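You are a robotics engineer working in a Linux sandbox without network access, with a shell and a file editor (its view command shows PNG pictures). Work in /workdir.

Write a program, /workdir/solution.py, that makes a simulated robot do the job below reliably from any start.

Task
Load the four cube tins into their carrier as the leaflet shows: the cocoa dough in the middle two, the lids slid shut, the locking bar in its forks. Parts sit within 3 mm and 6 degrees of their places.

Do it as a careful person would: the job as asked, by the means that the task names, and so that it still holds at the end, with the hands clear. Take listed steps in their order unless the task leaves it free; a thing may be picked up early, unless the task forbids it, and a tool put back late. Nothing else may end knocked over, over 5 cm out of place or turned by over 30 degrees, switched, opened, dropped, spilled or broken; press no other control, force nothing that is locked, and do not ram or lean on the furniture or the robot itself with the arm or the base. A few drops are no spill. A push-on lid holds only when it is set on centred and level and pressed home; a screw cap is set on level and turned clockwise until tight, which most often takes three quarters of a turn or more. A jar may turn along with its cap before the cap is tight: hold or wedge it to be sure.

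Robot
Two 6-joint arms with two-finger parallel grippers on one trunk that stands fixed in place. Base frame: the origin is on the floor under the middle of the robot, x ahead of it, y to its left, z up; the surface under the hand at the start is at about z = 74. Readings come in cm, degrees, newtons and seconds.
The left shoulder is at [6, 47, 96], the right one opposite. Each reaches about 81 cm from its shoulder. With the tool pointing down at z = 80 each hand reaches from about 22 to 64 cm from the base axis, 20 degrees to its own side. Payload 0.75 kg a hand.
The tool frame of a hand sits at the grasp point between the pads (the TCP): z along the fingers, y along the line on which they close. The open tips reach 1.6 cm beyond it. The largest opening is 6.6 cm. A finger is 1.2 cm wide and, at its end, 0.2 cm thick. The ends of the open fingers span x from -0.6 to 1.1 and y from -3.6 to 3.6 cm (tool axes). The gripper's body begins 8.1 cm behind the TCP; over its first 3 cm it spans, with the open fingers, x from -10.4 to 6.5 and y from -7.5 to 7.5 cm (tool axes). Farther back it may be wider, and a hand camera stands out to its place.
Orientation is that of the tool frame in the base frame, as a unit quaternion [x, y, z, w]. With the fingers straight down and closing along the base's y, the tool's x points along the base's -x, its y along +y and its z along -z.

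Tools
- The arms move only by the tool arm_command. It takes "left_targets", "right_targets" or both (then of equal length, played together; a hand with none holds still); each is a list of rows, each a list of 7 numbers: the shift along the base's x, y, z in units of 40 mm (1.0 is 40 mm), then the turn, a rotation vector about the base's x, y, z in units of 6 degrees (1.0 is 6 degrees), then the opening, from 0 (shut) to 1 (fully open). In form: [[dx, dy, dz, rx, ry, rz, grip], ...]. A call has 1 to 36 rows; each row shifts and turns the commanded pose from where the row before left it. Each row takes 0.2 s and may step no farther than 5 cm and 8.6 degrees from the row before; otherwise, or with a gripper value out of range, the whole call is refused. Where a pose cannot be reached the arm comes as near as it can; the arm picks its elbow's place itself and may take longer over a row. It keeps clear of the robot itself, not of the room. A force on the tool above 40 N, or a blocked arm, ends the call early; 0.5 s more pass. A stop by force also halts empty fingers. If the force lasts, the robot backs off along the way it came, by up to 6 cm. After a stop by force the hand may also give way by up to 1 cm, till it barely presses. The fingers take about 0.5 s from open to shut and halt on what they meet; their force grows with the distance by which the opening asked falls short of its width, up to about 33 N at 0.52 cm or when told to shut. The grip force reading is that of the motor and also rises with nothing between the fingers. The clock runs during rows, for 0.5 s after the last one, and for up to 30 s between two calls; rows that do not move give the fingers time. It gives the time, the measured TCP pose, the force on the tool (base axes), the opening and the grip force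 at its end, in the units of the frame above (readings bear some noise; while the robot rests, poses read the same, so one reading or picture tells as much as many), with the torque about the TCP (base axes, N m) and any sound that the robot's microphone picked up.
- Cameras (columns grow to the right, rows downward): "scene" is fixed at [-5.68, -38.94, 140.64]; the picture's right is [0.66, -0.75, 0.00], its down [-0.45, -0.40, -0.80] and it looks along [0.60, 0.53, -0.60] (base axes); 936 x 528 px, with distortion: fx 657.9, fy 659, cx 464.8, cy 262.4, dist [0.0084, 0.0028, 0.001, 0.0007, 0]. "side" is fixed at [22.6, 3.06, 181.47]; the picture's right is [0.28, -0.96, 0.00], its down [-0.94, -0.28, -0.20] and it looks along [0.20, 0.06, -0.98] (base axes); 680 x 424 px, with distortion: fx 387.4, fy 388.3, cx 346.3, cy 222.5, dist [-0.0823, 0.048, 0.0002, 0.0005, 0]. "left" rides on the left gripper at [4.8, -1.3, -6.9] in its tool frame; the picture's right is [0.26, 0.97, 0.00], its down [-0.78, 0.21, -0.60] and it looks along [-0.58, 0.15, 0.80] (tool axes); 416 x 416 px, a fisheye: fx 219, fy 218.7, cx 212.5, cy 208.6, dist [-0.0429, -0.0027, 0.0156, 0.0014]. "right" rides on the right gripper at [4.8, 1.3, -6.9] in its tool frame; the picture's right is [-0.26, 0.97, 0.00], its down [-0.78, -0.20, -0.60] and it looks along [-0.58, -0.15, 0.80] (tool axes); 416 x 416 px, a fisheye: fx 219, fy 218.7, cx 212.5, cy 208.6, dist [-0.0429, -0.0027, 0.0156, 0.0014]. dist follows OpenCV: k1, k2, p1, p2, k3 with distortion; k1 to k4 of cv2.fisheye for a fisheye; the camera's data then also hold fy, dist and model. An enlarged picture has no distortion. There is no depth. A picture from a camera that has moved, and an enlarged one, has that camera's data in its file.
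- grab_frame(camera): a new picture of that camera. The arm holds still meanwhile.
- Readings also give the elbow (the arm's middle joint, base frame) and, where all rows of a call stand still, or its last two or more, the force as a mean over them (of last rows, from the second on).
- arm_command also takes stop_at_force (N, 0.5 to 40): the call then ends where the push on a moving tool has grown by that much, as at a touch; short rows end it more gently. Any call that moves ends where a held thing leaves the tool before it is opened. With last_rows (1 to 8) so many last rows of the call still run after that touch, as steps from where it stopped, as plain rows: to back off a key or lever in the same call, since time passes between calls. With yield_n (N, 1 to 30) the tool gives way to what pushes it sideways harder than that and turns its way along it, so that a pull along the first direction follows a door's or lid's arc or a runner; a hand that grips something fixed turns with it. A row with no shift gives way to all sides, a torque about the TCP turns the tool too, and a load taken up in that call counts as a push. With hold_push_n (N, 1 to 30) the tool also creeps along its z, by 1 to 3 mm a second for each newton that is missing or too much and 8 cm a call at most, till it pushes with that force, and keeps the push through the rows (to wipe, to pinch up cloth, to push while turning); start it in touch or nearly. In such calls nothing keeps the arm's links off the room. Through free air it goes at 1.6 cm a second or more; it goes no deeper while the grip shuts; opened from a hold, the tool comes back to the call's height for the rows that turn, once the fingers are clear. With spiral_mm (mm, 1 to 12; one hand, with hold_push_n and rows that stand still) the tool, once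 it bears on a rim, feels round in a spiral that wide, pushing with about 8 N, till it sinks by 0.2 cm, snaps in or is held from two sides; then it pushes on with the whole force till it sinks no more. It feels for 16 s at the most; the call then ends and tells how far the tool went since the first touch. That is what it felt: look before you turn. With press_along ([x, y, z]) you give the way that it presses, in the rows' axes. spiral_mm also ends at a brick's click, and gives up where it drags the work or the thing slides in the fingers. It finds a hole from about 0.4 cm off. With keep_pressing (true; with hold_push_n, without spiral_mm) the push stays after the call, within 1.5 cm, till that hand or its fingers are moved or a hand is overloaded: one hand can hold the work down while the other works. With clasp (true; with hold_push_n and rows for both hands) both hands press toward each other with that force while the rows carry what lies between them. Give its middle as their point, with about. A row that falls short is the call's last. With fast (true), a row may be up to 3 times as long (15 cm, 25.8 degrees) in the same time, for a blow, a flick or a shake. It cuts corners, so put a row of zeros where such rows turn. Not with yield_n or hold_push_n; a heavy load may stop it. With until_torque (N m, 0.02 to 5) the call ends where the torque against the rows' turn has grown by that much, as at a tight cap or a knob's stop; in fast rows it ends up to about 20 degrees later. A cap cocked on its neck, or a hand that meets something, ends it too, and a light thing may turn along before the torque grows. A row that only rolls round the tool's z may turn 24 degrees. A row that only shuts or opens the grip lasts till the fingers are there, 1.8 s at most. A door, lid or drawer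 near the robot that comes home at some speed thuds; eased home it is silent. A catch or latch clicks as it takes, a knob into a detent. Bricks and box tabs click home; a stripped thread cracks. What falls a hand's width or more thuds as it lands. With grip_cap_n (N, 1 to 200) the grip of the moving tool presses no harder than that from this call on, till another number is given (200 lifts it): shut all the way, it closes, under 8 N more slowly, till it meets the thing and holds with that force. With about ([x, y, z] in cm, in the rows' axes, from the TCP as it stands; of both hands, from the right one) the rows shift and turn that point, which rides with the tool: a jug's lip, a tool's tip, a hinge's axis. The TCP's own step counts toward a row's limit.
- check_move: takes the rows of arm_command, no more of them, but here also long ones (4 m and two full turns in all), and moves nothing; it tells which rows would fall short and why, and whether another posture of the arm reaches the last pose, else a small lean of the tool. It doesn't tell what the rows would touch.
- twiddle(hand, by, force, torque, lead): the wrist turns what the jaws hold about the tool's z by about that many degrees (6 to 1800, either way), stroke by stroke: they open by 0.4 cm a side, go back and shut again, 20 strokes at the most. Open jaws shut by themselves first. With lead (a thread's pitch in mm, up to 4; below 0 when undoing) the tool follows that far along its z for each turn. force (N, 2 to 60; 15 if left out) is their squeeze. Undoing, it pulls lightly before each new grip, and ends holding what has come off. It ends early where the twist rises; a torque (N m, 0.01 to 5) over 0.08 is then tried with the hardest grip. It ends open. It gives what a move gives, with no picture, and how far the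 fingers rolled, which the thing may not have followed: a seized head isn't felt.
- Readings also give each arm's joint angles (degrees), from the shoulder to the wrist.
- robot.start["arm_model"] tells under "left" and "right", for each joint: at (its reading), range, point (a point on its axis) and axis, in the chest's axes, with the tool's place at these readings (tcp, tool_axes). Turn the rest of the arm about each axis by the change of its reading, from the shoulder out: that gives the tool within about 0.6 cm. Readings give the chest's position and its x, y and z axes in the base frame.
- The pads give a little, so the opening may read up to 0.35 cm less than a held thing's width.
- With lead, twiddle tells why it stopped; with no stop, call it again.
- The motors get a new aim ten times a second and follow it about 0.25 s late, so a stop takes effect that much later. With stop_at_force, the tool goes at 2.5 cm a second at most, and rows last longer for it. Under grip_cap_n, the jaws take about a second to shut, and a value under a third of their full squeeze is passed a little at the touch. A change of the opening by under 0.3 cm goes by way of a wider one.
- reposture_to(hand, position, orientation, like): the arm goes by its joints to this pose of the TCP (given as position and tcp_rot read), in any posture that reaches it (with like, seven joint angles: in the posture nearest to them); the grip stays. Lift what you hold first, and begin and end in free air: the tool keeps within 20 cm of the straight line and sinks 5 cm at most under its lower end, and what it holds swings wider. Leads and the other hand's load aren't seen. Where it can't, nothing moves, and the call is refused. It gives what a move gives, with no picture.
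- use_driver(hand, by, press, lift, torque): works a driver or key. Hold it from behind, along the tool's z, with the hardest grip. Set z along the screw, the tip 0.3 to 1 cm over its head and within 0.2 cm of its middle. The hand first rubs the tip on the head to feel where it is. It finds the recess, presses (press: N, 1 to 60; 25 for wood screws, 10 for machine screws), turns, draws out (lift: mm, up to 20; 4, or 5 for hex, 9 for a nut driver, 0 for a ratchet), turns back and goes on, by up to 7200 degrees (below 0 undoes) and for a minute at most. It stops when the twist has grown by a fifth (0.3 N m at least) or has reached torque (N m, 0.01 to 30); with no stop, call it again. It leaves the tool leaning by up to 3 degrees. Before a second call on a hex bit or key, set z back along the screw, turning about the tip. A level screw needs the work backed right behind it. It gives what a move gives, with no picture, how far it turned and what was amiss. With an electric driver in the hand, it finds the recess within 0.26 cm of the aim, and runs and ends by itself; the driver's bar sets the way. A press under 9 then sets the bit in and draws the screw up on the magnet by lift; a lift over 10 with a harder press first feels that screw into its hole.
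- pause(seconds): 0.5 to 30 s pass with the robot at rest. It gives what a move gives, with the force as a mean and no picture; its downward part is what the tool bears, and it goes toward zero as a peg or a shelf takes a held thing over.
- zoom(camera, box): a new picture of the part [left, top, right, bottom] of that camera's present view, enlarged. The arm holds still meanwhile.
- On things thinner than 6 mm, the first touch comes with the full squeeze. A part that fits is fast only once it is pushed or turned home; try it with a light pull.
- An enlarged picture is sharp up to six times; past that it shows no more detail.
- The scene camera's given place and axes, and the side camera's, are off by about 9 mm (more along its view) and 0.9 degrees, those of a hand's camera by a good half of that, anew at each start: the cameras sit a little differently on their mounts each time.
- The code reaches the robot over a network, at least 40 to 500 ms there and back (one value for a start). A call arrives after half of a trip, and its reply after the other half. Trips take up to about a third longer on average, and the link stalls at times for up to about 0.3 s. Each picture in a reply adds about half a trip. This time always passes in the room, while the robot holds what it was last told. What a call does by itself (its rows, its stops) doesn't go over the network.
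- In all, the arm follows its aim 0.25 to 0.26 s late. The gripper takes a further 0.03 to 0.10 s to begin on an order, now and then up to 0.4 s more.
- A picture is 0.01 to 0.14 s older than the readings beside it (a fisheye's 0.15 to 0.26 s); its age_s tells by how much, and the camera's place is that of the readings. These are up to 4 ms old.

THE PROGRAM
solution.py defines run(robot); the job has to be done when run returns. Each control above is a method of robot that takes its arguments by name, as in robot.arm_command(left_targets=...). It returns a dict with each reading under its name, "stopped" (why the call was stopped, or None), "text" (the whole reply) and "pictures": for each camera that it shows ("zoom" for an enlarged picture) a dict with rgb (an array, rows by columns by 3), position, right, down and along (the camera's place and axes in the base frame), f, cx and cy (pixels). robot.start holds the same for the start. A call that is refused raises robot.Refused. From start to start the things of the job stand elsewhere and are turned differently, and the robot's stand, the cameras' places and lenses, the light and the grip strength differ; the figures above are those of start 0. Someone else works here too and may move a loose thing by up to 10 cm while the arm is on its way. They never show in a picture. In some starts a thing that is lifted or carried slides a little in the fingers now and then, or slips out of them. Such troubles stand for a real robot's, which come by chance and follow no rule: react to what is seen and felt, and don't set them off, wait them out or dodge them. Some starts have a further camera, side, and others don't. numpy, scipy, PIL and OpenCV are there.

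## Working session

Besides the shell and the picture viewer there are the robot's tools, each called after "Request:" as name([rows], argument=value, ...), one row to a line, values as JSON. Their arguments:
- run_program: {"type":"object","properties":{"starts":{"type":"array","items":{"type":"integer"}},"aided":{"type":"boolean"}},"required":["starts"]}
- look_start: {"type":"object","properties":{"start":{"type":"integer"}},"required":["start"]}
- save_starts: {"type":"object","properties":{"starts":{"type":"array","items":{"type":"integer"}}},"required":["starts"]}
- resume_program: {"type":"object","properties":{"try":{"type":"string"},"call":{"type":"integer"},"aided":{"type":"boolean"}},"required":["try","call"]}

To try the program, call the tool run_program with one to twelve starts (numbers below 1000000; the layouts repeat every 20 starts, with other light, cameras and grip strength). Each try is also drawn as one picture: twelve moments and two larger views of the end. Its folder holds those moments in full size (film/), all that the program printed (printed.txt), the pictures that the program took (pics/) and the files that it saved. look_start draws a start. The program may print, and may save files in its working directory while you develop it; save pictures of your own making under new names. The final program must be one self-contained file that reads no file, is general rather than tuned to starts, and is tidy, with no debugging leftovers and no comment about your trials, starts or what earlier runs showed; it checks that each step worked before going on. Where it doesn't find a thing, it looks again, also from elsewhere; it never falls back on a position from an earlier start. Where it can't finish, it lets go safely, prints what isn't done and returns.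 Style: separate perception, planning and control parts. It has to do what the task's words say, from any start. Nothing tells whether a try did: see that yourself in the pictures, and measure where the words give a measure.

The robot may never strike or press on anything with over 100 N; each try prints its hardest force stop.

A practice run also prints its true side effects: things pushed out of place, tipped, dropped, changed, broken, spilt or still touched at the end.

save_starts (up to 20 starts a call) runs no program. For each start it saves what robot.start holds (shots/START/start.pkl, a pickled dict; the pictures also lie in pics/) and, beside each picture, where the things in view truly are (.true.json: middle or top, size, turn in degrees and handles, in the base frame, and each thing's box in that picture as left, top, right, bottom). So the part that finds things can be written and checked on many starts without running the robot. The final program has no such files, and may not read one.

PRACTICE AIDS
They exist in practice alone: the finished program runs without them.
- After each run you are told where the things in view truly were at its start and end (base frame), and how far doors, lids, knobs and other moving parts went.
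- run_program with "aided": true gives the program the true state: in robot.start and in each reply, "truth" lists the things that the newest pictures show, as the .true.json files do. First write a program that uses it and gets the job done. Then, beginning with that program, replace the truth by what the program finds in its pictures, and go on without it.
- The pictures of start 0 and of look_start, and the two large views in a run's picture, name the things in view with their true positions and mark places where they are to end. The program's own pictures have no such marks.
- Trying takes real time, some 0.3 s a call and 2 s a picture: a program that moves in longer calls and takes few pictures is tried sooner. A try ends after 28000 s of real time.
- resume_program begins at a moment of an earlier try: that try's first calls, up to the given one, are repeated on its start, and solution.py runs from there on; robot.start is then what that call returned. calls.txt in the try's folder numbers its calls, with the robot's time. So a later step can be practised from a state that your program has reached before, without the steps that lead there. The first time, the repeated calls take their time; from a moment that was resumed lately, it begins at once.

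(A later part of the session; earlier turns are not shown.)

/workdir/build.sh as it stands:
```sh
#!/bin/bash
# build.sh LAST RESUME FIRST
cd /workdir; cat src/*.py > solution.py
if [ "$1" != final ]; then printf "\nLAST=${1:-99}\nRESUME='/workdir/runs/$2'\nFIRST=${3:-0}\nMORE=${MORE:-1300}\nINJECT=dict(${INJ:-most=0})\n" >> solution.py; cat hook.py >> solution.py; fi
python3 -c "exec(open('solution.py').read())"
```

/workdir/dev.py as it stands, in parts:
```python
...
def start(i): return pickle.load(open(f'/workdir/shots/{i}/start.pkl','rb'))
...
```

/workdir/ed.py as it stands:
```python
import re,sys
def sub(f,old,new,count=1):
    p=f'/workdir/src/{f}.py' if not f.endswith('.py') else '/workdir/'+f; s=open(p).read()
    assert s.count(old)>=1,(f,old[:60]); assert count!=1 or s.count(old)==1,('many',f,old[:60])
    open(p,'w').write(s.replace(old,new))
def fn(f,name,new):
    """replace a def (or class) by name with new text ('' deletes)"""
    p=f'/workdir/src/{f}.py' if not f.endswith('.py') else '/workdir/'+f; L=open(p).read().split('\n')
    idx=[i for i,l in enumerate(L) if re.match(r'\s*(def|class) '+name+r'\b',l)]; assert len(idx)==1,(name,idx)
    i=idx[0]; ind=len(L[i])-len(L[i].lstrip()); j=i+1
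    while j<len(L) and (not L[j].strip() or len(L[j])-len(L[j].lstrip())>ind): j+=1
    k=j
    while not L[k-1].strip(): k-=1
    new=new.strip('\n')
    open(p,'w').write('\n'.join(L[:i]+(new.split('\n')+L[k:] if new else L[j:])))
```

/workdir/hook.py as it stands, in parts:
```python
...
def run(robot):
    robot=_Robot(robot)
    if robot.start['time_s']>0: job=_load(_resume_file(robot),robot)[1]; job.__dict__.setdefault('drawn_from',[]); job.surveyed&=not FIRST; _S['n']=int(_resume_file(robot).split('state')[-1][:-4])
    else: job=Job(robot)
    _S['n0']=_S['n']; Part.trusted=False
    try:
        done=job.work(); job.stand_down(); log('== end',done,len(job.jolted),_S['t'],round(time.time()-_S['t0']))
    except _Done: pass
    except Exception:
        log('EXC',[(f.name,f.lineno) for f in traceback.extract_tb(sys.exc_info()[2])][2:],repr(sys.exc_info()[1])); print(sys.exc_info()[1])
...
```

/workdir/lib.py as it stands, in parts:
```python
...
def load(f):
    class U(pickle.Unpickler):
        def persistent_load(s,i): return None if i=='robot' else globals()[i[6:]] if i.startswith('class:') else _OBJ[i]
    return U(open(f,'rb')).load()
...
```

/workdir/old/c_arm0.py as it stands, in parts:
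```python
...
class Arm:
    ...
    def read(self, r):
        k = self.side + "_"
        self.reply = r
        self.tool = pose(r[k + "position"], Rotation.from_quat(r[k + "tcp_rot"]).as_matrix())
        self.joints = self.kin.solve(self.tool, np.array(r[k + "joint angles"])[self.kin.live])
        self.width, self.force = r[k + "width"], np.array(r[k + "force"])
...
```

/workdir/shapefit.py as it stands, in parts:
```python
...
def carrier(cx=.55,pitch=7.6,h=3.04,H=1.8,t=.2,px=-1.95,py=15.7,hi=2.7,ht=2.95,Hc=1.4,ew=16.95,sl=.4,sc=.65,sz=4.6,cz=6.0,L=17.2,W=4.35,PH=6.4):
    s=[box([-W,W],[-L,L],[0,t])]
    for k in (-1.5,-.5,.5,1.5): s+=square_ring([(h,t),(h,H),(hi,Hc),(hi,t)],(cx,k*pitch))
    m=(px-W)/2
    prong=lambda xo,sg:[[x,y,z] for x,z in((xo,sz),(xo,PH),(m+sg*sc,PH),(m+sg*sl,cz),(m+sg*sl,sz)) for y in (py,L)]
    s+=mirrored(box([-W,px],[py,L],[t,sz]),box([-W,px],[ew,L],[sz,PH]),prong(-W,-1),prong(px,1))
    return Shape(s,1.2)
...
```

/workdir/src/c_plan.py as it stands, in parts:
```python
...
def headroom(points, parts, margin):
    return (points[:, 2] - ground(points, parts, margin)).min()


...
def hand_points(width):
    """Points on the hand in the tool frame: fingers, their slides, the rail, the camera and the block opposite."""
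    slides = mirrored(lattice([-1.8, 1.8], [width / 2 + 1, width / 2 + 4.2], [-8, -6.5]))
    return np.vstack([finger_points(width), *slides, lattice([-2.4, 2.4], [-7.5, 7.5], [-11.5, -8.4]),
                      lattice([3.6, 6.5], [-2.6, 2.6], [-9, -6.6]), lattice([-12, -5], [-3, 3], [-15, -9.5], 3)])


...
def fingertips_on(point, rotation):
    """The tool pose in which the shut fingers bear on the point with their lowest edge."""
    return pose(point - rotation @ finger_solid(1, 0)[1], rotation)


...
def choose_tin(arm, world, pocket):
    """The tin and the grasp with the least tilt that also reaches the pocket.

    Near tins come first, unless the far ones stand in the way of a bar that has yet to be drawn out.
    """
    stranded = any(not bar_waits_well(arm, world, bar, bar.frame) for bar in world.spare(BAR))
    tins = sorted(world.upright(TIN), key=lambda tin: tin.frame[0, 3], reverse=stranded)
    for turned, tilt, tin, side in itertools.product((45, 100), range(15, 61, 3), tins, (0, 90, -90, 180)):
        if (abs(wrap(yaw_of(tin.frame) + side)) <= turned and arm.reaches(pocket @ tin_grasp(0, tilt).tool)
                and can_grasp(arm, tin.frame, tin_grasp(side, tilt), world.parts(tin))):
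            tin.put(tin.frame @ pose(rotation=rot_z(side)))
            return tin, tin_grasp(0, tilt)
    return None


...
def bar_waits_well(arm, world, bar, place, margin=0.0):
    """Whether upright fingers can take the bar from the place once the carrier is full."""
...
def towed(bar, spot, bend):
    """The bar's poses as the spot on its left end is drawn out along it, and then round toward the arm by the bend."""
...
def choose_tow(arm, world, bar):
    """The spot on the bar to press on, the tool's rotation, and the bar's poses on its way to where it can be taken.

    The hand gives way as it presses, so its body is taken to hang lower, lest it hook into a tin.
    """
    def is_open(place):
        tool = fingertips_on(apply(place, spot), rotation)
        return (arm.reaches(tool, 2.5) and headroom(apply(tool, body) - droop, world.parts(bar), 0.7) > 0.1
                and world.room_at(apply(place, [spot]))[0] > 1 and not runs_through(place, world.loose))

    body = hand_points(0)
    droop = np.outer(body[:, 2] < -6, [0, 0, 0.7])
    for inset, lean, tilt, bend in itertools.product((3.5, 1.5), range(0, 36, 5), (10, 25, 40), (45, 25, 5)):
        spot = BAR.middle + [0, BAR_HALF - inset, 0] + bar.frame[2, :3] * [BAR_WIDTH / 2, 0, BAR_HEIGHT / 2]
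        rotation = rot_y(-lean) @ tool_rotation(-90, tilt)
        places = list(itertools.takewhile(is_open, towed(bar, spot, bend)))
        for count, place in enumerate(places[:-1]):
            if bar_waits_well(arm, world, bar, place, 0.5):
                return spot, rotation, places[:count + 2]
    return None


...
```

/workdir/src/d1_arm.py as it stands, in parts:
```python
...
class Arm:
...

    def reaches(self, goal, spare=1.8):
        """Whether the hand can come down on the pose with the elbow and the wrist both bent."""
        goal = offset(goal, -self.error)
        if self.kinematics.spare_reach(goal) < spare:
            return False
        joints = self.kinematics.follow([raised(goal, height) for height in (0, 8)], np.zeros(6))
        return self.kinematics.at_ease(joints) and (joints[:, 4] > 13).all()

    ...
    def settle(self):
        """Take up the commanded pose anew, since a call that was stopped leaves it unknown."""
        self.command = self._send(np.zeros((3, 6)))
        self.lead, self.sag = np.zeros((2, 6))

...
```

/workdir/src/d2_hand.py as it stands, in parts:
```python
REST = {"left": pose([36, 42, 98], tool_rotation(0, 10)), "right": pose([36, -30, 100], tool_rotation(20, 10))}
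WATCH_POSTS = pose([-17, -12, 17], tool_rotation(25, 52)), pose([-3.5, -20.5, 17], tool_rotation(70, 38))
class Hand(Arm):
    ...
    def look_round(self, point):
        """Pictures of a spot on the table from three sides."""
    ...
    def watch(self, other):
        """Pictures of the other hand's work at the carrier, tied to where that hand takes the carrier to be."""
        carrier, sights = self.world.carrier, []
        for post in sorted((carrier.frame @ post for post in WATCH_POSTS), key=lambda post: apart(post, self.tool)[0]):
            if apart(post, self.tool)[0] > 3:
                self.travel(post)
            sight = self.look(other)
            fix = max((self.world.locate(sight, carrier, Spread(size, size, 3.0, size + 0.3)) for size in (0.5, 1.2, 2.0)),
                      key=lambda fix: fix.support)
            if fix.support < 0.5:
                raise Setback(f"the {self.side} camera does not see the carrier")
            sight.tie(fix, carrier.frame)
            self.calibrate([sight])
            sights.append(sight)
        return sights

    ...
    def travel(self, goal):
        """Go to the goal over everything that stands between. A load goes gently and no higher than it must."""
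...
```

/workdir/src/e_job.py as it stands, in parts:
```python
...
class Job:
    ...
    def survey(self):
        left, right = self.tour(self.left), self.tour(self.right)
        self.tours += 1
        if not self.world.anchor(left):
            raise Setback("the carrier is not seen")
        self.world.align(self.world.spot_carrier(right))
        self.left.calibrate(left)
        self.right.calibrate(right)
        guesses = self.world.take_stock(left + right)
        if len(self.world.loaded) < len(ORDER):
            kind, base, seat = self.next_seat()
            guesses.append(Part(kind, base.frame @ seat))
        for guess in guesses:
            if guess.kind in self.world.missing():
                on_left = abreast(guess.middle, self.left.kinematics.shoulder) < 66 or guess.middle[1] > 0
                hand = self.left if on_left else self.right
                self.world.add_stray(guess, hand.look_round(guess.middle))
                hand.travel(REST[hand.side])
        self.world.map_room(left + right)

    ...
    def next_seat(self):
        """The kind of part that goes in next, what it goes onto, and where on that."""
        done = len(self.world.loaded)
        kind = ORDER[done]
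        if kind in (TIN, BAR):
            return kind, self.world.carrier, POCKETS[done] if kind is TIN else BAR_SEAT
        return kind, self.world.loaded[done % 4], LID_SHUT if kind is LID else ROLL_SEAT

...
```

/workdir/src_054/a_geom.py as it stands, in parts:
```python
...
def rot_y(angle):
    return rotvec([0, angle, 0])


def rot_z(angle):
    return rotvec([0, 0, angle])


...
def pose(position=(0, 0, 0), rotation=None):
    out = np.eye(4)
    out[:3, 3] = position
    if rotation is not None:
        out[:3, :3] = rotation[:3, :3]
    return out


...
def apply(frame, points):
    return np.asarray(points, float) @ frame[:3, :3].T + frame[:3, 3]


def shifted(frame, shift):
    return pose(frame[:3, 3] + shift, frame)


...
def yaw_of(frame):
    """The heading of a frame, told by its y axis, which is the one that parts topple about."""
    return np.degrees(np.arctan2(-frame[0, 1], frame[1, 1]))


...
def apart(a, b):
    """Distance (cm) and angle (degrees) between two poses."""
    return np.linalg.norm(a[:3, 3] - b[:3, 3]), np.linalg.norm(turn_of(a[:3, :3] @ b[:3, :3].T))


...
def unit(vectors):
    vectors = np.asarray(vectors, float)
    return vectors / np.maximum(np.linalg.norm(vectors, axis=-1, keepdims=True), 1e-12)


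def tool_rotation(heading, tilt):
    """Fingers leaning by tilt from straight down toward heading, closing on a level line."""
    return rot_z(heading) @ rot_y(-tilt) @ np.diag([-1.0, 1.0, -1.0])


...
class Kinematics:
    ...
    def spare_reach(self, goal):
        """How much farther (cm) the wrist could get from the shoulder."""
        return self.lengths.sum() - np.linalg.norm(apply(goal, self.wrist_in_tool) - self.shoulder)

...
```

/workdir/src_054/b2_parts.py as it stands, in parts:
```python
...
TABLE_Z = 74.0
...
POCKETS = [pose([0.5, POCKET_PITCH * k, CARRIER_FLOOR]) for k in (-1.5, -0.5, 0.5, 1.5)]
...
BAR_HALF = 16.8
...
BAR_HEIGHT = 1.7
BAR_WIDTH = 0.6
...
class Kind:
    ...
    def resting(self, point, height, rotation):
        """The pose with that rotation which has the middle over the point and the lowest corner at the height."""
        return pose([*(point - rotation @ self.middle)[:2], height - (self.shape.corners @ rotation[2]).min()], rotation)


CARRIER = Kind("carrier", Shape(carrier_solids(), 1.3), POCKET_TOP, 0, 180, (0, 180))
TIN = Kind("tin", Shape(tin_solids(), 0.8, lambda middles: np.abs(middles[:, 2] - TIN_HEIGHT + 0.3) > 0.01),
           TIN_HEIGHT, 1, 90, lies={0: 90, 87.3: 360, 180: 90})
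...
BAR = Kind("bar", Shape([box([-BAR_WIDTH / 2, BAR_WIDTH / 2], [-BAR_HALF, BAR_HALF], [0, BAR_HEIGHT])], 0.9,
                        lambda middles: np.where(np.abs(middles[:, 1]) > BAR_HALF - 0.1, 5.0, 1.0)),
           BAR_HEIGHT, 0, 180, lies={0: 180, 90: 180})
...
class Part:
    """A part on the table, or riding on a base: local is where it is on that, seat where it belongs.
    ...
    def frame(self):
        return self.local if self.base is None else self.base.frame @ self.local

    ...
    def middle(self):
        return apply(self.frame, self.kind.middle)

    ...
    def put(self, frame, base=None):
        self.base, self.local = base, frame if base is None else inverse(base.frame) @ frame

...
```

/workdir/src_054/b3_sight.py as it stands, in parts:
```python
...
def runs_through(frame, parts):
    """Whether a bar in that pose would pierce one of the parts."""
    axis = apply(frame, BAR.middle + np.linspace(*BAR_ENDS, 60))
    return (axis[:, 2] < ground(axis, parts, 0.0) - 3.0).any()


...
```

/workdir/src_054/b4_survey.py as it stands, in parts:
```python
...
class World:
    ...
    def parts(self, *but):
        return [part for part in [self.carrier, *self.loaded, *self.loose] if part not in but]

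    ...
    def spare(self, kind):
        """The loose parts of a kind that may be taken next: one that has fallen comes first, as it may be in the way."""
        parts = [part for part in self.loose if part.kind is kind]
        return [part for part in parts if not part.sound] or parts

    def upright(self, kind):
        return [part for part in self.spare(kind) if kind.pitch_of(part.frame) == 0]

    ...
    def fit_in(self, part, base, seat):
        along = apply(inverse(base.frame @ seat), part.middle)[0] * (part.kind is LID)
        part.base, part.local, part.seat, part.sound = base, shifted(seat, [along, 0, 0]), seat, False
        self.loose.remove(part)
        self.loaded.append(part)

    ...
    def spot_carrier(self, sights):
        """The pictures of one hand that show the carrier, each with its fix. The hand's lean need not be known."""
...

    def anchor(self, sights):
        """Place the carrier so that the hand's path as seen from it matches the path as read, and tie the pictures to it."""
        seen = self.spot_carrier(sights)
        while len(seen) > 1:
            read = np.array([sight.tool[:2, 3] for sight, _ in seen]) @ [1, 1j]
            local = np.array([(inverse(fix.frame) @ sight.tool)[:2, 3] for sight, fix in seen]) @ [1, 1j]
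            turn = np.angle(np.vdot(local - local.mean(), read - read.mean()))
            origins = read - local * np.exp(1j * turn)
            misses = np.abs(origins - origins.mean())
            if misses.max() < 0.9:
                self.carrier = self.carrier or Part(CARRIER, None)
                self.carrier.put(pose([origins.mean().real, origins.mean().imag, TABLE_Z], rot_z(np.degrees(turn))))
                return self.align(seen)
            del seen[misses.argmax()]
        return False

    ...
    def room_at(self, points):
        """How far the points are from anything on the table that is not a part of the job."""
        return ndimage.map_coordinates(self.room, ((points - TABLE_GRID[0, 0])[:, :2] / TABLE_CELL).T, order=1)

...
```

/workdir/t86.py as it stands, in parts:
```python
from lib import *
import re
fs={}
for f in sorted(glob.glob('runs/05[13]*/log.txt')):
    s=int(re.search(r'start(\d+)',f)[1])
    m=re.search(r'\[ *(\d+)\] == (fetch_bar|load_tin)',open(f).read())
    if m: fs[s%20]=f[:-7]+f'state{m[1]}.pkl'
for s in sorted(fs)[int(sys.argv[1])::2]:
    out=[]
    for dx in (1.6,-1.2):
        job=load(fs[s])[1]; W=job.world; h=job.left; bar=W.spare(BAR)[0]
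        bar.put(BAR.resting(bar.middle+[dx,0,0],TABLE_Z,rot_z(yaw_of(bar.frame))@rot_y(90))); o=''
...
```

```bash
cd /workdir && export OMP_NUM_THREADS=1 OPENBLAS_NUM_THREADS=1; python3 - <<'E'
from ed import *
sub('c_plan','''    stranded = any(not bar_waits_well(arm, world, bar, bar.frame) for bar in world.spare(BAR))
    tins = sorted(world.upright(TIN), key=lambda tin: tin.frame[0, 3], reverse=stranded)
    for turned, tilt, tin, side in itertools.product((45, 100), range(15, 61, 3), tins, (0, 90, -90, 180)):
''','''    tins = sorted(world.upright(TIN), key=lambda tin: tin.middle[0])
    options = list(itertools.product((45, 100), range(15, 61, 3), tins, (0, 90, -90, 180)))
    if not all(bar_waits_well(arm, world, bar, bar.frame) for bar in world.spare(BAR)):
        options.sort(key=lambda option: -option[2].middle[0])
    for turned, tilt, tin, side in options:
''')
E
(python3 t86.py 0 > o0.txt & python3 t86.py 1 > o1.txt; wait); sort -n o0.txt o1.txt | tr '\n' ';'; echo; for f in runs/05[13]*/log.txt; do echo -n "$(echo $f | sed 's/.*start//;s/.log.txt//'):$(grep -o -E '== (fetch_bar|tow_bar|stand_bar|draw_carrier)' $f | cut -c4 | tr -d '\n') "; done
```

```text
0 .TTTT .TTTT;1 TTTTT .TTTT;2 ..... .TTTT;3 ..TTT ..TTT;4 .TTTT .TTTT;5 ..TT. .TTTT;6 ..TTT ..TTT;7 ..TTT ..TTT;8 ..... ..TT.;9 ..TTT ..TTT;10 ..TT. ..TTT;11 .TTTT TTTTT;13 ..TTT ..TTT;14 ..TTT .TTTT;15 .TTTT F.TTT;16 .TTTT F.TT.;17 ..TTT ..TTT;18 .TTTT .TTTT;19 ..TT. TTTTT;
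77:df 78:f 79:df 80:df 81:f 82:f 83:fd 84:df 85:df 86:df 87:df 88:df 69:f 90:df 91:f 93:df 94:df 95:f 96:f 97:df 98:ff 99:df 
```

```bash
cd /workdir && export OMP_NUM_THREADS=1 OPENBLAS_NUM_THREADS=1; cat > t87.py <<'E'
exec(open('t86.py').read().split('for s in sorted(fs)')[0])
for s in (2,8):
    job=load(fs[s])[1]; W=job.world; h=job.left; bar=W.spare(BAR)[0]
    bar.put(BAR.resting(bar.middle+[1.6,0,0],TABLE_Z,rot_z(yaw_of(bar.frame))@rot_y(90)))
    for k in range(2):
        c=choose_tin(h,W,W.carrier.frame@POCKETS[k]); W.fit_in(c[0],W.carrier,POCKETS[k]); c[0].sound=True
    print(s,bar.middle,W.carrier.middle,[t.middle for t in W.spare(TIN)])
    body=hand_points(0); droop=np.outer(body[:,2]<-6,[0,0,.7])
    for inset,lean,tilt,bend in itertools.product((1.5,),range(15,36,5),(10,25),(45,)):
        spot=BAR.middle+[0,BAR_HALF-inset,0]+bar.frame[2,:3]*[BAR_WIDTH/2,0,BAR_HEIGHT/2]; rotation=rot_y(-lean)@tool_rotation(-90,tilt); o=[]
        for place in towed(bar,spot,bend):
            tool=fingertips_on(apply(place,spot),rotation); hr=headroom(apply(tool,body)-droop,W.parts(bar),.7)
            o.append(''.join(c for c,ok in zip(('r','h%.1f'%hr,'m','t','W'),(h.reaches(tool,2.5),hr>.1,W.room_at(apply(place,[spot]))[0]>1,not runs_through(place,W.loose),not bar_waits_well(h,W,bar,place,.5))) if not ok) or '.')
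        print(lean,tilt,*o)
E
python3 t87.py
```

```text
2 [ 72.62  22.84  74.30] [ 57.55  17.00  74.93] [array([ 43.03,  39.48,  76.70]), array([ 39.85,  50.08,  76.70])]
15 10 r r r r r r r r r r r r r r . . . . . .
15 25 r r r r r r r r r r r r r r r r r r r r
20 10 r r r r r r r r r r r r . . . . . . . .
20 25 r r r r r r r r r r r r r r r r . . . .
25 10 r r r r r r r r r r . . . . . . . . . .
25 25 r r r r r r r r r r r r r . . . . . . .
30 10 . . . . . . . . . . . . . . . . . . . .
30 25 . r r r r r r r r r r . . . . . . . . .
35 10 . . . . . . . . . . . . . . . . . . . r
35 25 . . . . . r r r . . . . . . . . . . r r
8 [ 70.38  13.39  74.30] [ 59.07  17.72  74.93] [array([ 39.86,  51.03,  76.70]), array([ 44.14,  40.32,  76.70])]
15 10 r r r r r . . . . . . . . W W W W W W W
15 25 r r r r r r . . . . . . . W W W W W W W
20 10 r h-0.1 . . . . . . . . . . . W W W W W W W
20 25 h-0.3 h-0.2 . . . . . . . . . . . W W W W W W W
25 10 . h-1.0 h-0.8 h-0.6 h-0.2 . . . . . . . . W W W W W W W
25 25 h-2.0 h-1.6 h-0.6 . . . . . . . . . . W W W W W rW rW
30 10 . h-1.9 h-1.8 h-1.6 h-1.2 . . . . . . . . W W W W rW rW rW
30 25 h-2.9 h-2.5 h-1.6 . . . . . . . . . . W rW rW rW rW rW rW
35 10 . h-2.9 h-2.8 h-2.6 h-2.3 . . . . . . . . rW rW rW rW rW rW rW
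35 25 h-3.9 h-3.5 h-2.6 . . . . . . . . r r rW rW rW rW rW rW rW
```

```bash
cd /workdir && export OMP_NUM_THREADS=1 OPENBLAS_NUM_THREADS=1; python3 - <<'E'
from ed import *
sub('c_plan','''itertools.product((3.5, 1.5), range(0, 36, 5), (10, 25, 40), (45, 25, 5))''','''itertools.product((3.5, 1.5), range(0, 36, 3), (10, 25, 40, 0), (45, 25, 5, 70))''')
sub('b4_survey','''    def anchor(self, sights):
        """Place the carrier so that the hand's path as seen from it matches the path as read, and tie the pictures to it."""
        seen = self.spot_carrier(sights)
''','''    def anchor(self, seen):
        """Place the carrier so that the hand's path as seen from it matches the path as read, and tie the pictures to it."""
''')
sub('e_job','''        if not self.world.anchor(left):
''','''        seen = self.world.spot_carrier(left)
        if 0 < len(seen) < 3:
            left += self.left.look_round(seen[0][1].frame[:3, 3])
            self.left.travel(REST["left"])
            seen = self.world.spot_carrier(left)
        if not self.world.anchor(seen):
''')
sub('d1_arm','''    def reaches(self, goal, spare=1.8):''','''    def drawn_in(self, goal):
        """The goal, shifted toward the shoulder as far as the elbow needs to stay bent."""
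        lack = max(0.0, 1.3 - self.kinematics.spare_reach(goal))
        return shifted(goal, lack * unit((self.kinematics.shoulder - goal[:3, 3]) * [1, 1, 0]))

    def reaches(self, goal, spare=1.8):''')
sub('d2_hand','''        for post in sorted((carrier.frame @ post for post in WATCH_POSTS), key=lambda post: apart(post, self.tool)[0]):
''','''        posts = [self.drawn_in(carrier.frame @ post) for post in WATCH_POSTS]
        for post in sorted(posts, key=lambda post: apart(post, self.tool)[0]):
''')
E
grep -n "anchor" src/*.py hook.py; time (python3 t86.py 0 > o0.txt & python3 t86.py 1 > o1.txt; wait); sort -n o0.txt o1.txt | tr '\n' ';'; MORE=1500 ./build.sh 99
```

```text
src/b4_survey.py:112:    def anchor(self, seen):
src/e_job.py:40:        if not self.world.anchor(seen):
0 .TTTT .TTTT;1 TTTTT .TTTT;2 .TTTT .TTTT;3 ..TTT ..TTT;4 .TTTT .TTTT;5 .TTT. .TTTT;6 ..TTT ..TTT;7 ..... .TTTT;8 ..... .TTT.;9 ..TTT ..TTT;10 ..TT. ..TTT;11 .TTTT TTTTT;13 ..TTT ..TTT;14 .TTTT .TTTT;15 .TTTT FTTTT;16 .TTTT F.TT.;17 .TTTT ..TTT;18 .TTTT .TTTT;19 ..TTT TTTTT;
real	1m25.846s
user	2m46.525s
sys	0m0.211s
```

Request:
save_starts(starts=[4105])

```text
shots/4105: start.pkl, pics/000_scene.true.json, pics/000_right.true.json, pics/000_left.true.json, pics/000_side.true.json
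```

```bash
cd /workdir && python3 - <<'E'
from ed import *
sub('c_plan','''range(0, 36, 3), (10, 25, 40, 0)''','''range(0, 37, 3), (10, 25, 40, 0)''')
sub('hook.py','''    if robot.start['time_s']>0: job=_load''','''    if robot.start['time_s']>0 and 'fresh' in RESUME:
        late=robot.start['time_s']>1500; robot.start=pickle.load(open('/workdir/shots/4105/start.pkl','rb')); job=Job(robot); W=job.world
        job.left.settle(); job.right.settle()
        if late:
            W.carrier=Part(CARRIER,pose([47,38,74]))
            for k in range(12):
                kind,base,seat=job.next_seat(); p=Part(kind,base.frame@seat); W.loose.append(p); W.fit_in(p,base,seat); p.sound=True
    elif robot.start['time_s']>0: job=_load''')
E
MORE=1500 ./build.sh 99 fresh; sed -n '962,970p' runs/054_start4105/calls.txt
```

```text
962 1878.8 s arm_command
963 1885.2 s arm_command
964 1886.9 s arm_command
965 1888.2 s arm_command
966 1889.3 s arm_command
967 1891.8 s arm_command
968 1892.9 s arm_command
969 1896.8 s arm_command
970 1897.0 s grab_frame
```

Request:
resume_program(try="054_start4105", call=968, aided=true)

```text
start 4105: the program ran to its end; ended at 2140 s after 105 calls; force stops 0; side effects: none; picture: runs/058_start4105/film.png
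truly, at the start (base frame, cm): tin carrier middle [59.2, 16.5, 77.2], turned -88.0 degrees; cube tin middle [41.3, 41.2, 76.7], turned -85.0 degrees; frozen plain dough roll middle [45.9, 31.0, 76.4], turned -95.0 degrees; sliding lid middle [44.7, -1.8, 75.4], turned -110.0 degrees; cube tin middle [41.8, 50.7, 76.7], turned -101.0 degrees; frozen cocoa dough roll middle [44.7, 17.0, 76.4], turned -25.0 degrees; sliding lid middle [42.9, -13.9, 75.4], turned -69.0 degrees; cube tin middle [57.2, 40.7, 76.7], turned -74.0 degrees; frozen cocoa dough roll middle [44.1, 10.1, 76.4], turned 45.0 degrees; sliding lid middle [55.8, -6.4, 75.4], turned -91.0 degrees; cube tin middle [60.5, 51.6, 76.7], turned -115.0 degrees; frozen plain dough roll middle [45.3, 24.0, 76.4], turned 115.0 degrees; sliding lid middle [55.3, -16.6, 75.4], turned -59.0 degrees; locking bar middle [67.8, 12.0, 74.8], turned -90.0 degrees; dough tray middle [45.0, 20.5, 74.4], turned -95.0 degrees; valve cage middle [46.5, -28.5, 75.5], turned -90.0 degrees
truly, at the end (base frame, cm): tin carrier middle [48.7, 40.9, 77.2], turned -80.0 degrees; cube tin middle [49.9, 37.2, 77.1], turned -80.0 degrees; frozen plain dough roll middle [51.3, 29.6, 76.7], turned -96.0 degrees; sliding lid middle [51.2, 29.7, 80.5], turned -79.0 degrees; cube tin middle [48.6, 44.7, 77.1], turned -79.0 degrees; frozen cocoa dough roll middle [49.9, 37.2, 76.7], turned -27.0 degrees; sliding lid middle [49.8, 37.1, 80.5], turned -79.0 degrees; cube tin middle [51.3, 29.7, 77.1], turned -80.0 degrees; frozen cocoa dough roll middle [48.5, 44.8, 76.7], turned 43.0 degrees; sliding lid middle [48.4, 44.7, 80.5], turned -78.0 degrees; cube tin middle [47.2, 52.1, 77.1], turned -80.0 degrees; frozen plain dough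 roll middle [47.2, 52.3, 76.7], turned 112.0 degrees; sliding lid middle [47.1, 52.1, 80.5], turned -80.0 degrees; locking bar middle [45.5, 40.3, 79.2], turned -80.0 degrees; valve cage middle [46.5, -28.5, 75.5], turned -90.0 degrees; filling spout middle [45.9, -40.7, 76.7], turned -90.0 degrees
```

Request:
resume_program(try="054_start4105", call=97, aided=true)

```text
start 4105: the program ran to its end; ended at 2019 s after 915 calls; force stops 0; side effects: none; picture: runs/059_start4105/film.png
truly, at the start (base frame, cm): tin carrier middle [59.2, 16.5, 77.2], turned -88.0 degrees; cube tin middle [41.3, 41.2, 76.7], turned -85.0 degrees; frozen plain dough roll middle [45.9, 31.0, 76.4], turned -95.0 degrees; sliding lid middle [44.7, -1.8, 75.4], turned -110.0 degrees; cube tin middle [41.8, 50.7, 76.7], turned -101.0 degrees; frozen cocoa dough roll middle [44.7, 17.0, 76.4], turned -25.0 degrees; sliding lid middle [42.9, -13.9, 75.4], turned -69.0 degrees; cube tin middle [57.2, 40.7, 76.7], turned -74.0 degrees; frozen cocoa dough roll middle [44.1, 10.1, 76.4], turned 45.0 degrees; sliding lid middle [55.8, -6.4, 75.4], turned -91.0 degrees; cube tin middle [60.5, 51.6, 76.7], turned -115.0 degrees; frozen plain dough roll middle [45.3, 24.0, 76.4], turned 115.0 degrees; sliding lid middle [55.3, -16.6, 75.4], turned -59.0 degrees; locking bar middle [67.8, 12.0, 74.8], turned -90.0 degrees; dough tray middle [45.0, 20.5, 74.4], turned -95.0 degrees; valve cage middle [46.5, -28.5, 75.5], turned -90.0 degrees
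truly, at the end (base frame, cm): tin carrier middle [57.4, 17.5, 77.2], turned -92.0 degrees; cube tin middle [57.8, 13.6, 77.1], turned -92.0 degrees; frozen plain dough roll middle [57.5, 6.0, 76.7], turned -97.0 degrees; sliding lid middle [57.4, 5.9, 80.5], turned -92.0 degrees; cube tin middle [58.1, 21.2, 77.1], turned -92.0 degrees; frozen cocoa dough roll middle [57.8, 13.6, 76.7], turned -52.0 degrees; sliding lid middle [57.7, 13.5, 80.5], turned -92.0 degrees; cube tin middle [58.4, 28.8, 77.1], turned -2.0 degrees; frozen cocoa dough roll middle [58.1, 21.2, 76.7], turned 16.0 degrees; sliding lid middle [57.9, 21.1, 80.5], turned -93.0 degrees; cube tin middle [57.5, 6.0, 77.1], turned -92.0 degrees; sliding lid middle [58.3, 28.7, 80.5], turned -92.0 degrees; locking bar middle [54.2, 17.5, 79.2], turned -92.0 degrees; valve cage middle [46.5, -28.5, 75.5], turned -90.0 degrees; filling spout middle [45.9, -40.7, 76.7], turned -90.0 degrees; valve ball middle [48.5, -36.1, 75.5], turned -90.0 degrees
```

```bash
cd /workdir && grep -E "==|SETBACK|STOP|EXC|STRAY" runs/058_start4105/log.txt | cut -c1-130 | tr '\n' ';'; echo; echo; grep -E "==|SETBACK|STOP|EXC" runs/059_start4105/log.txt | cut -c1-100 | sed 's/ t [0-9.]* real [0-9]*//' | tr '\n' ';'; echo; python3 t80.py 059; ./build.sh final; wc -l solution.py; tail -3 solution.py; rm -rf src_060; cp -r src src_060
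```

```text
[  2] == start_afresh 12 t 1897.0 real 528;[ 33] == lock 12 t 1963.2 real 604;[105] == end 13 0 2140.3 779;

[  2] == start_afresh 0;[ 49] == load_tin 0;[ 74] == tow_bar 1;[ 96] == start_afresh 1;[134] == tow_bar 1;[153] == start_afresh 1;[184] == load_tin 1;[187] SETBACK the tin is not where it was.;[187] == start_afresh 1;[218] == load_tin 1;[240] == load_tin 2;[264] == load_tin 3;[286] == load_roll 4;[351] == load_roll 5;[406] == load_roll 6;[551] == load_roll 7;[577] == close_tin 8;[607] == relay_lid 9;[629] == close_tin 9;[657] == relay_lid 10;[677] == close_tin 10;[705] == relay_lid 11;[727] == close_tin 11;[761] == stand_bar 12;[816] == start_afresh 12;[847] == lock 12;[915] == end 13 0 2018.9 1482;
4 {'name': 'tin carrier', 'centre': [57.4, 17.5, 77.2], 'size': [34.4, 8.7, 6.4], 'yaw': -92.0, 'tilt': 0, 'foot_top_z': [74.0, 80.4]}
seen [ 0.02 -0.02] [0.05 0.04]
tin0 [0.07 0.03] [0.13 0.01]
tin1 [ 0.05 -0.08] [0.04 0.01]
roll-tin0 [-0.03  0.02] [0.04 0.04]
roll-tin1 [-0.03 -0.  ] [0.04 0.07]
roll0 [0.05 0.05] [0.16 0.04]
roll1 [ 0.03 -0.09] [0.03 0.06]
2241 solution.py
        print(f"Not done. All parts went in, but {len(job.jolted)} of the lids or their tins no longer sit right.")
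    else:
        print("Done: the tins are filled, shut and locked in their carrier.")
```

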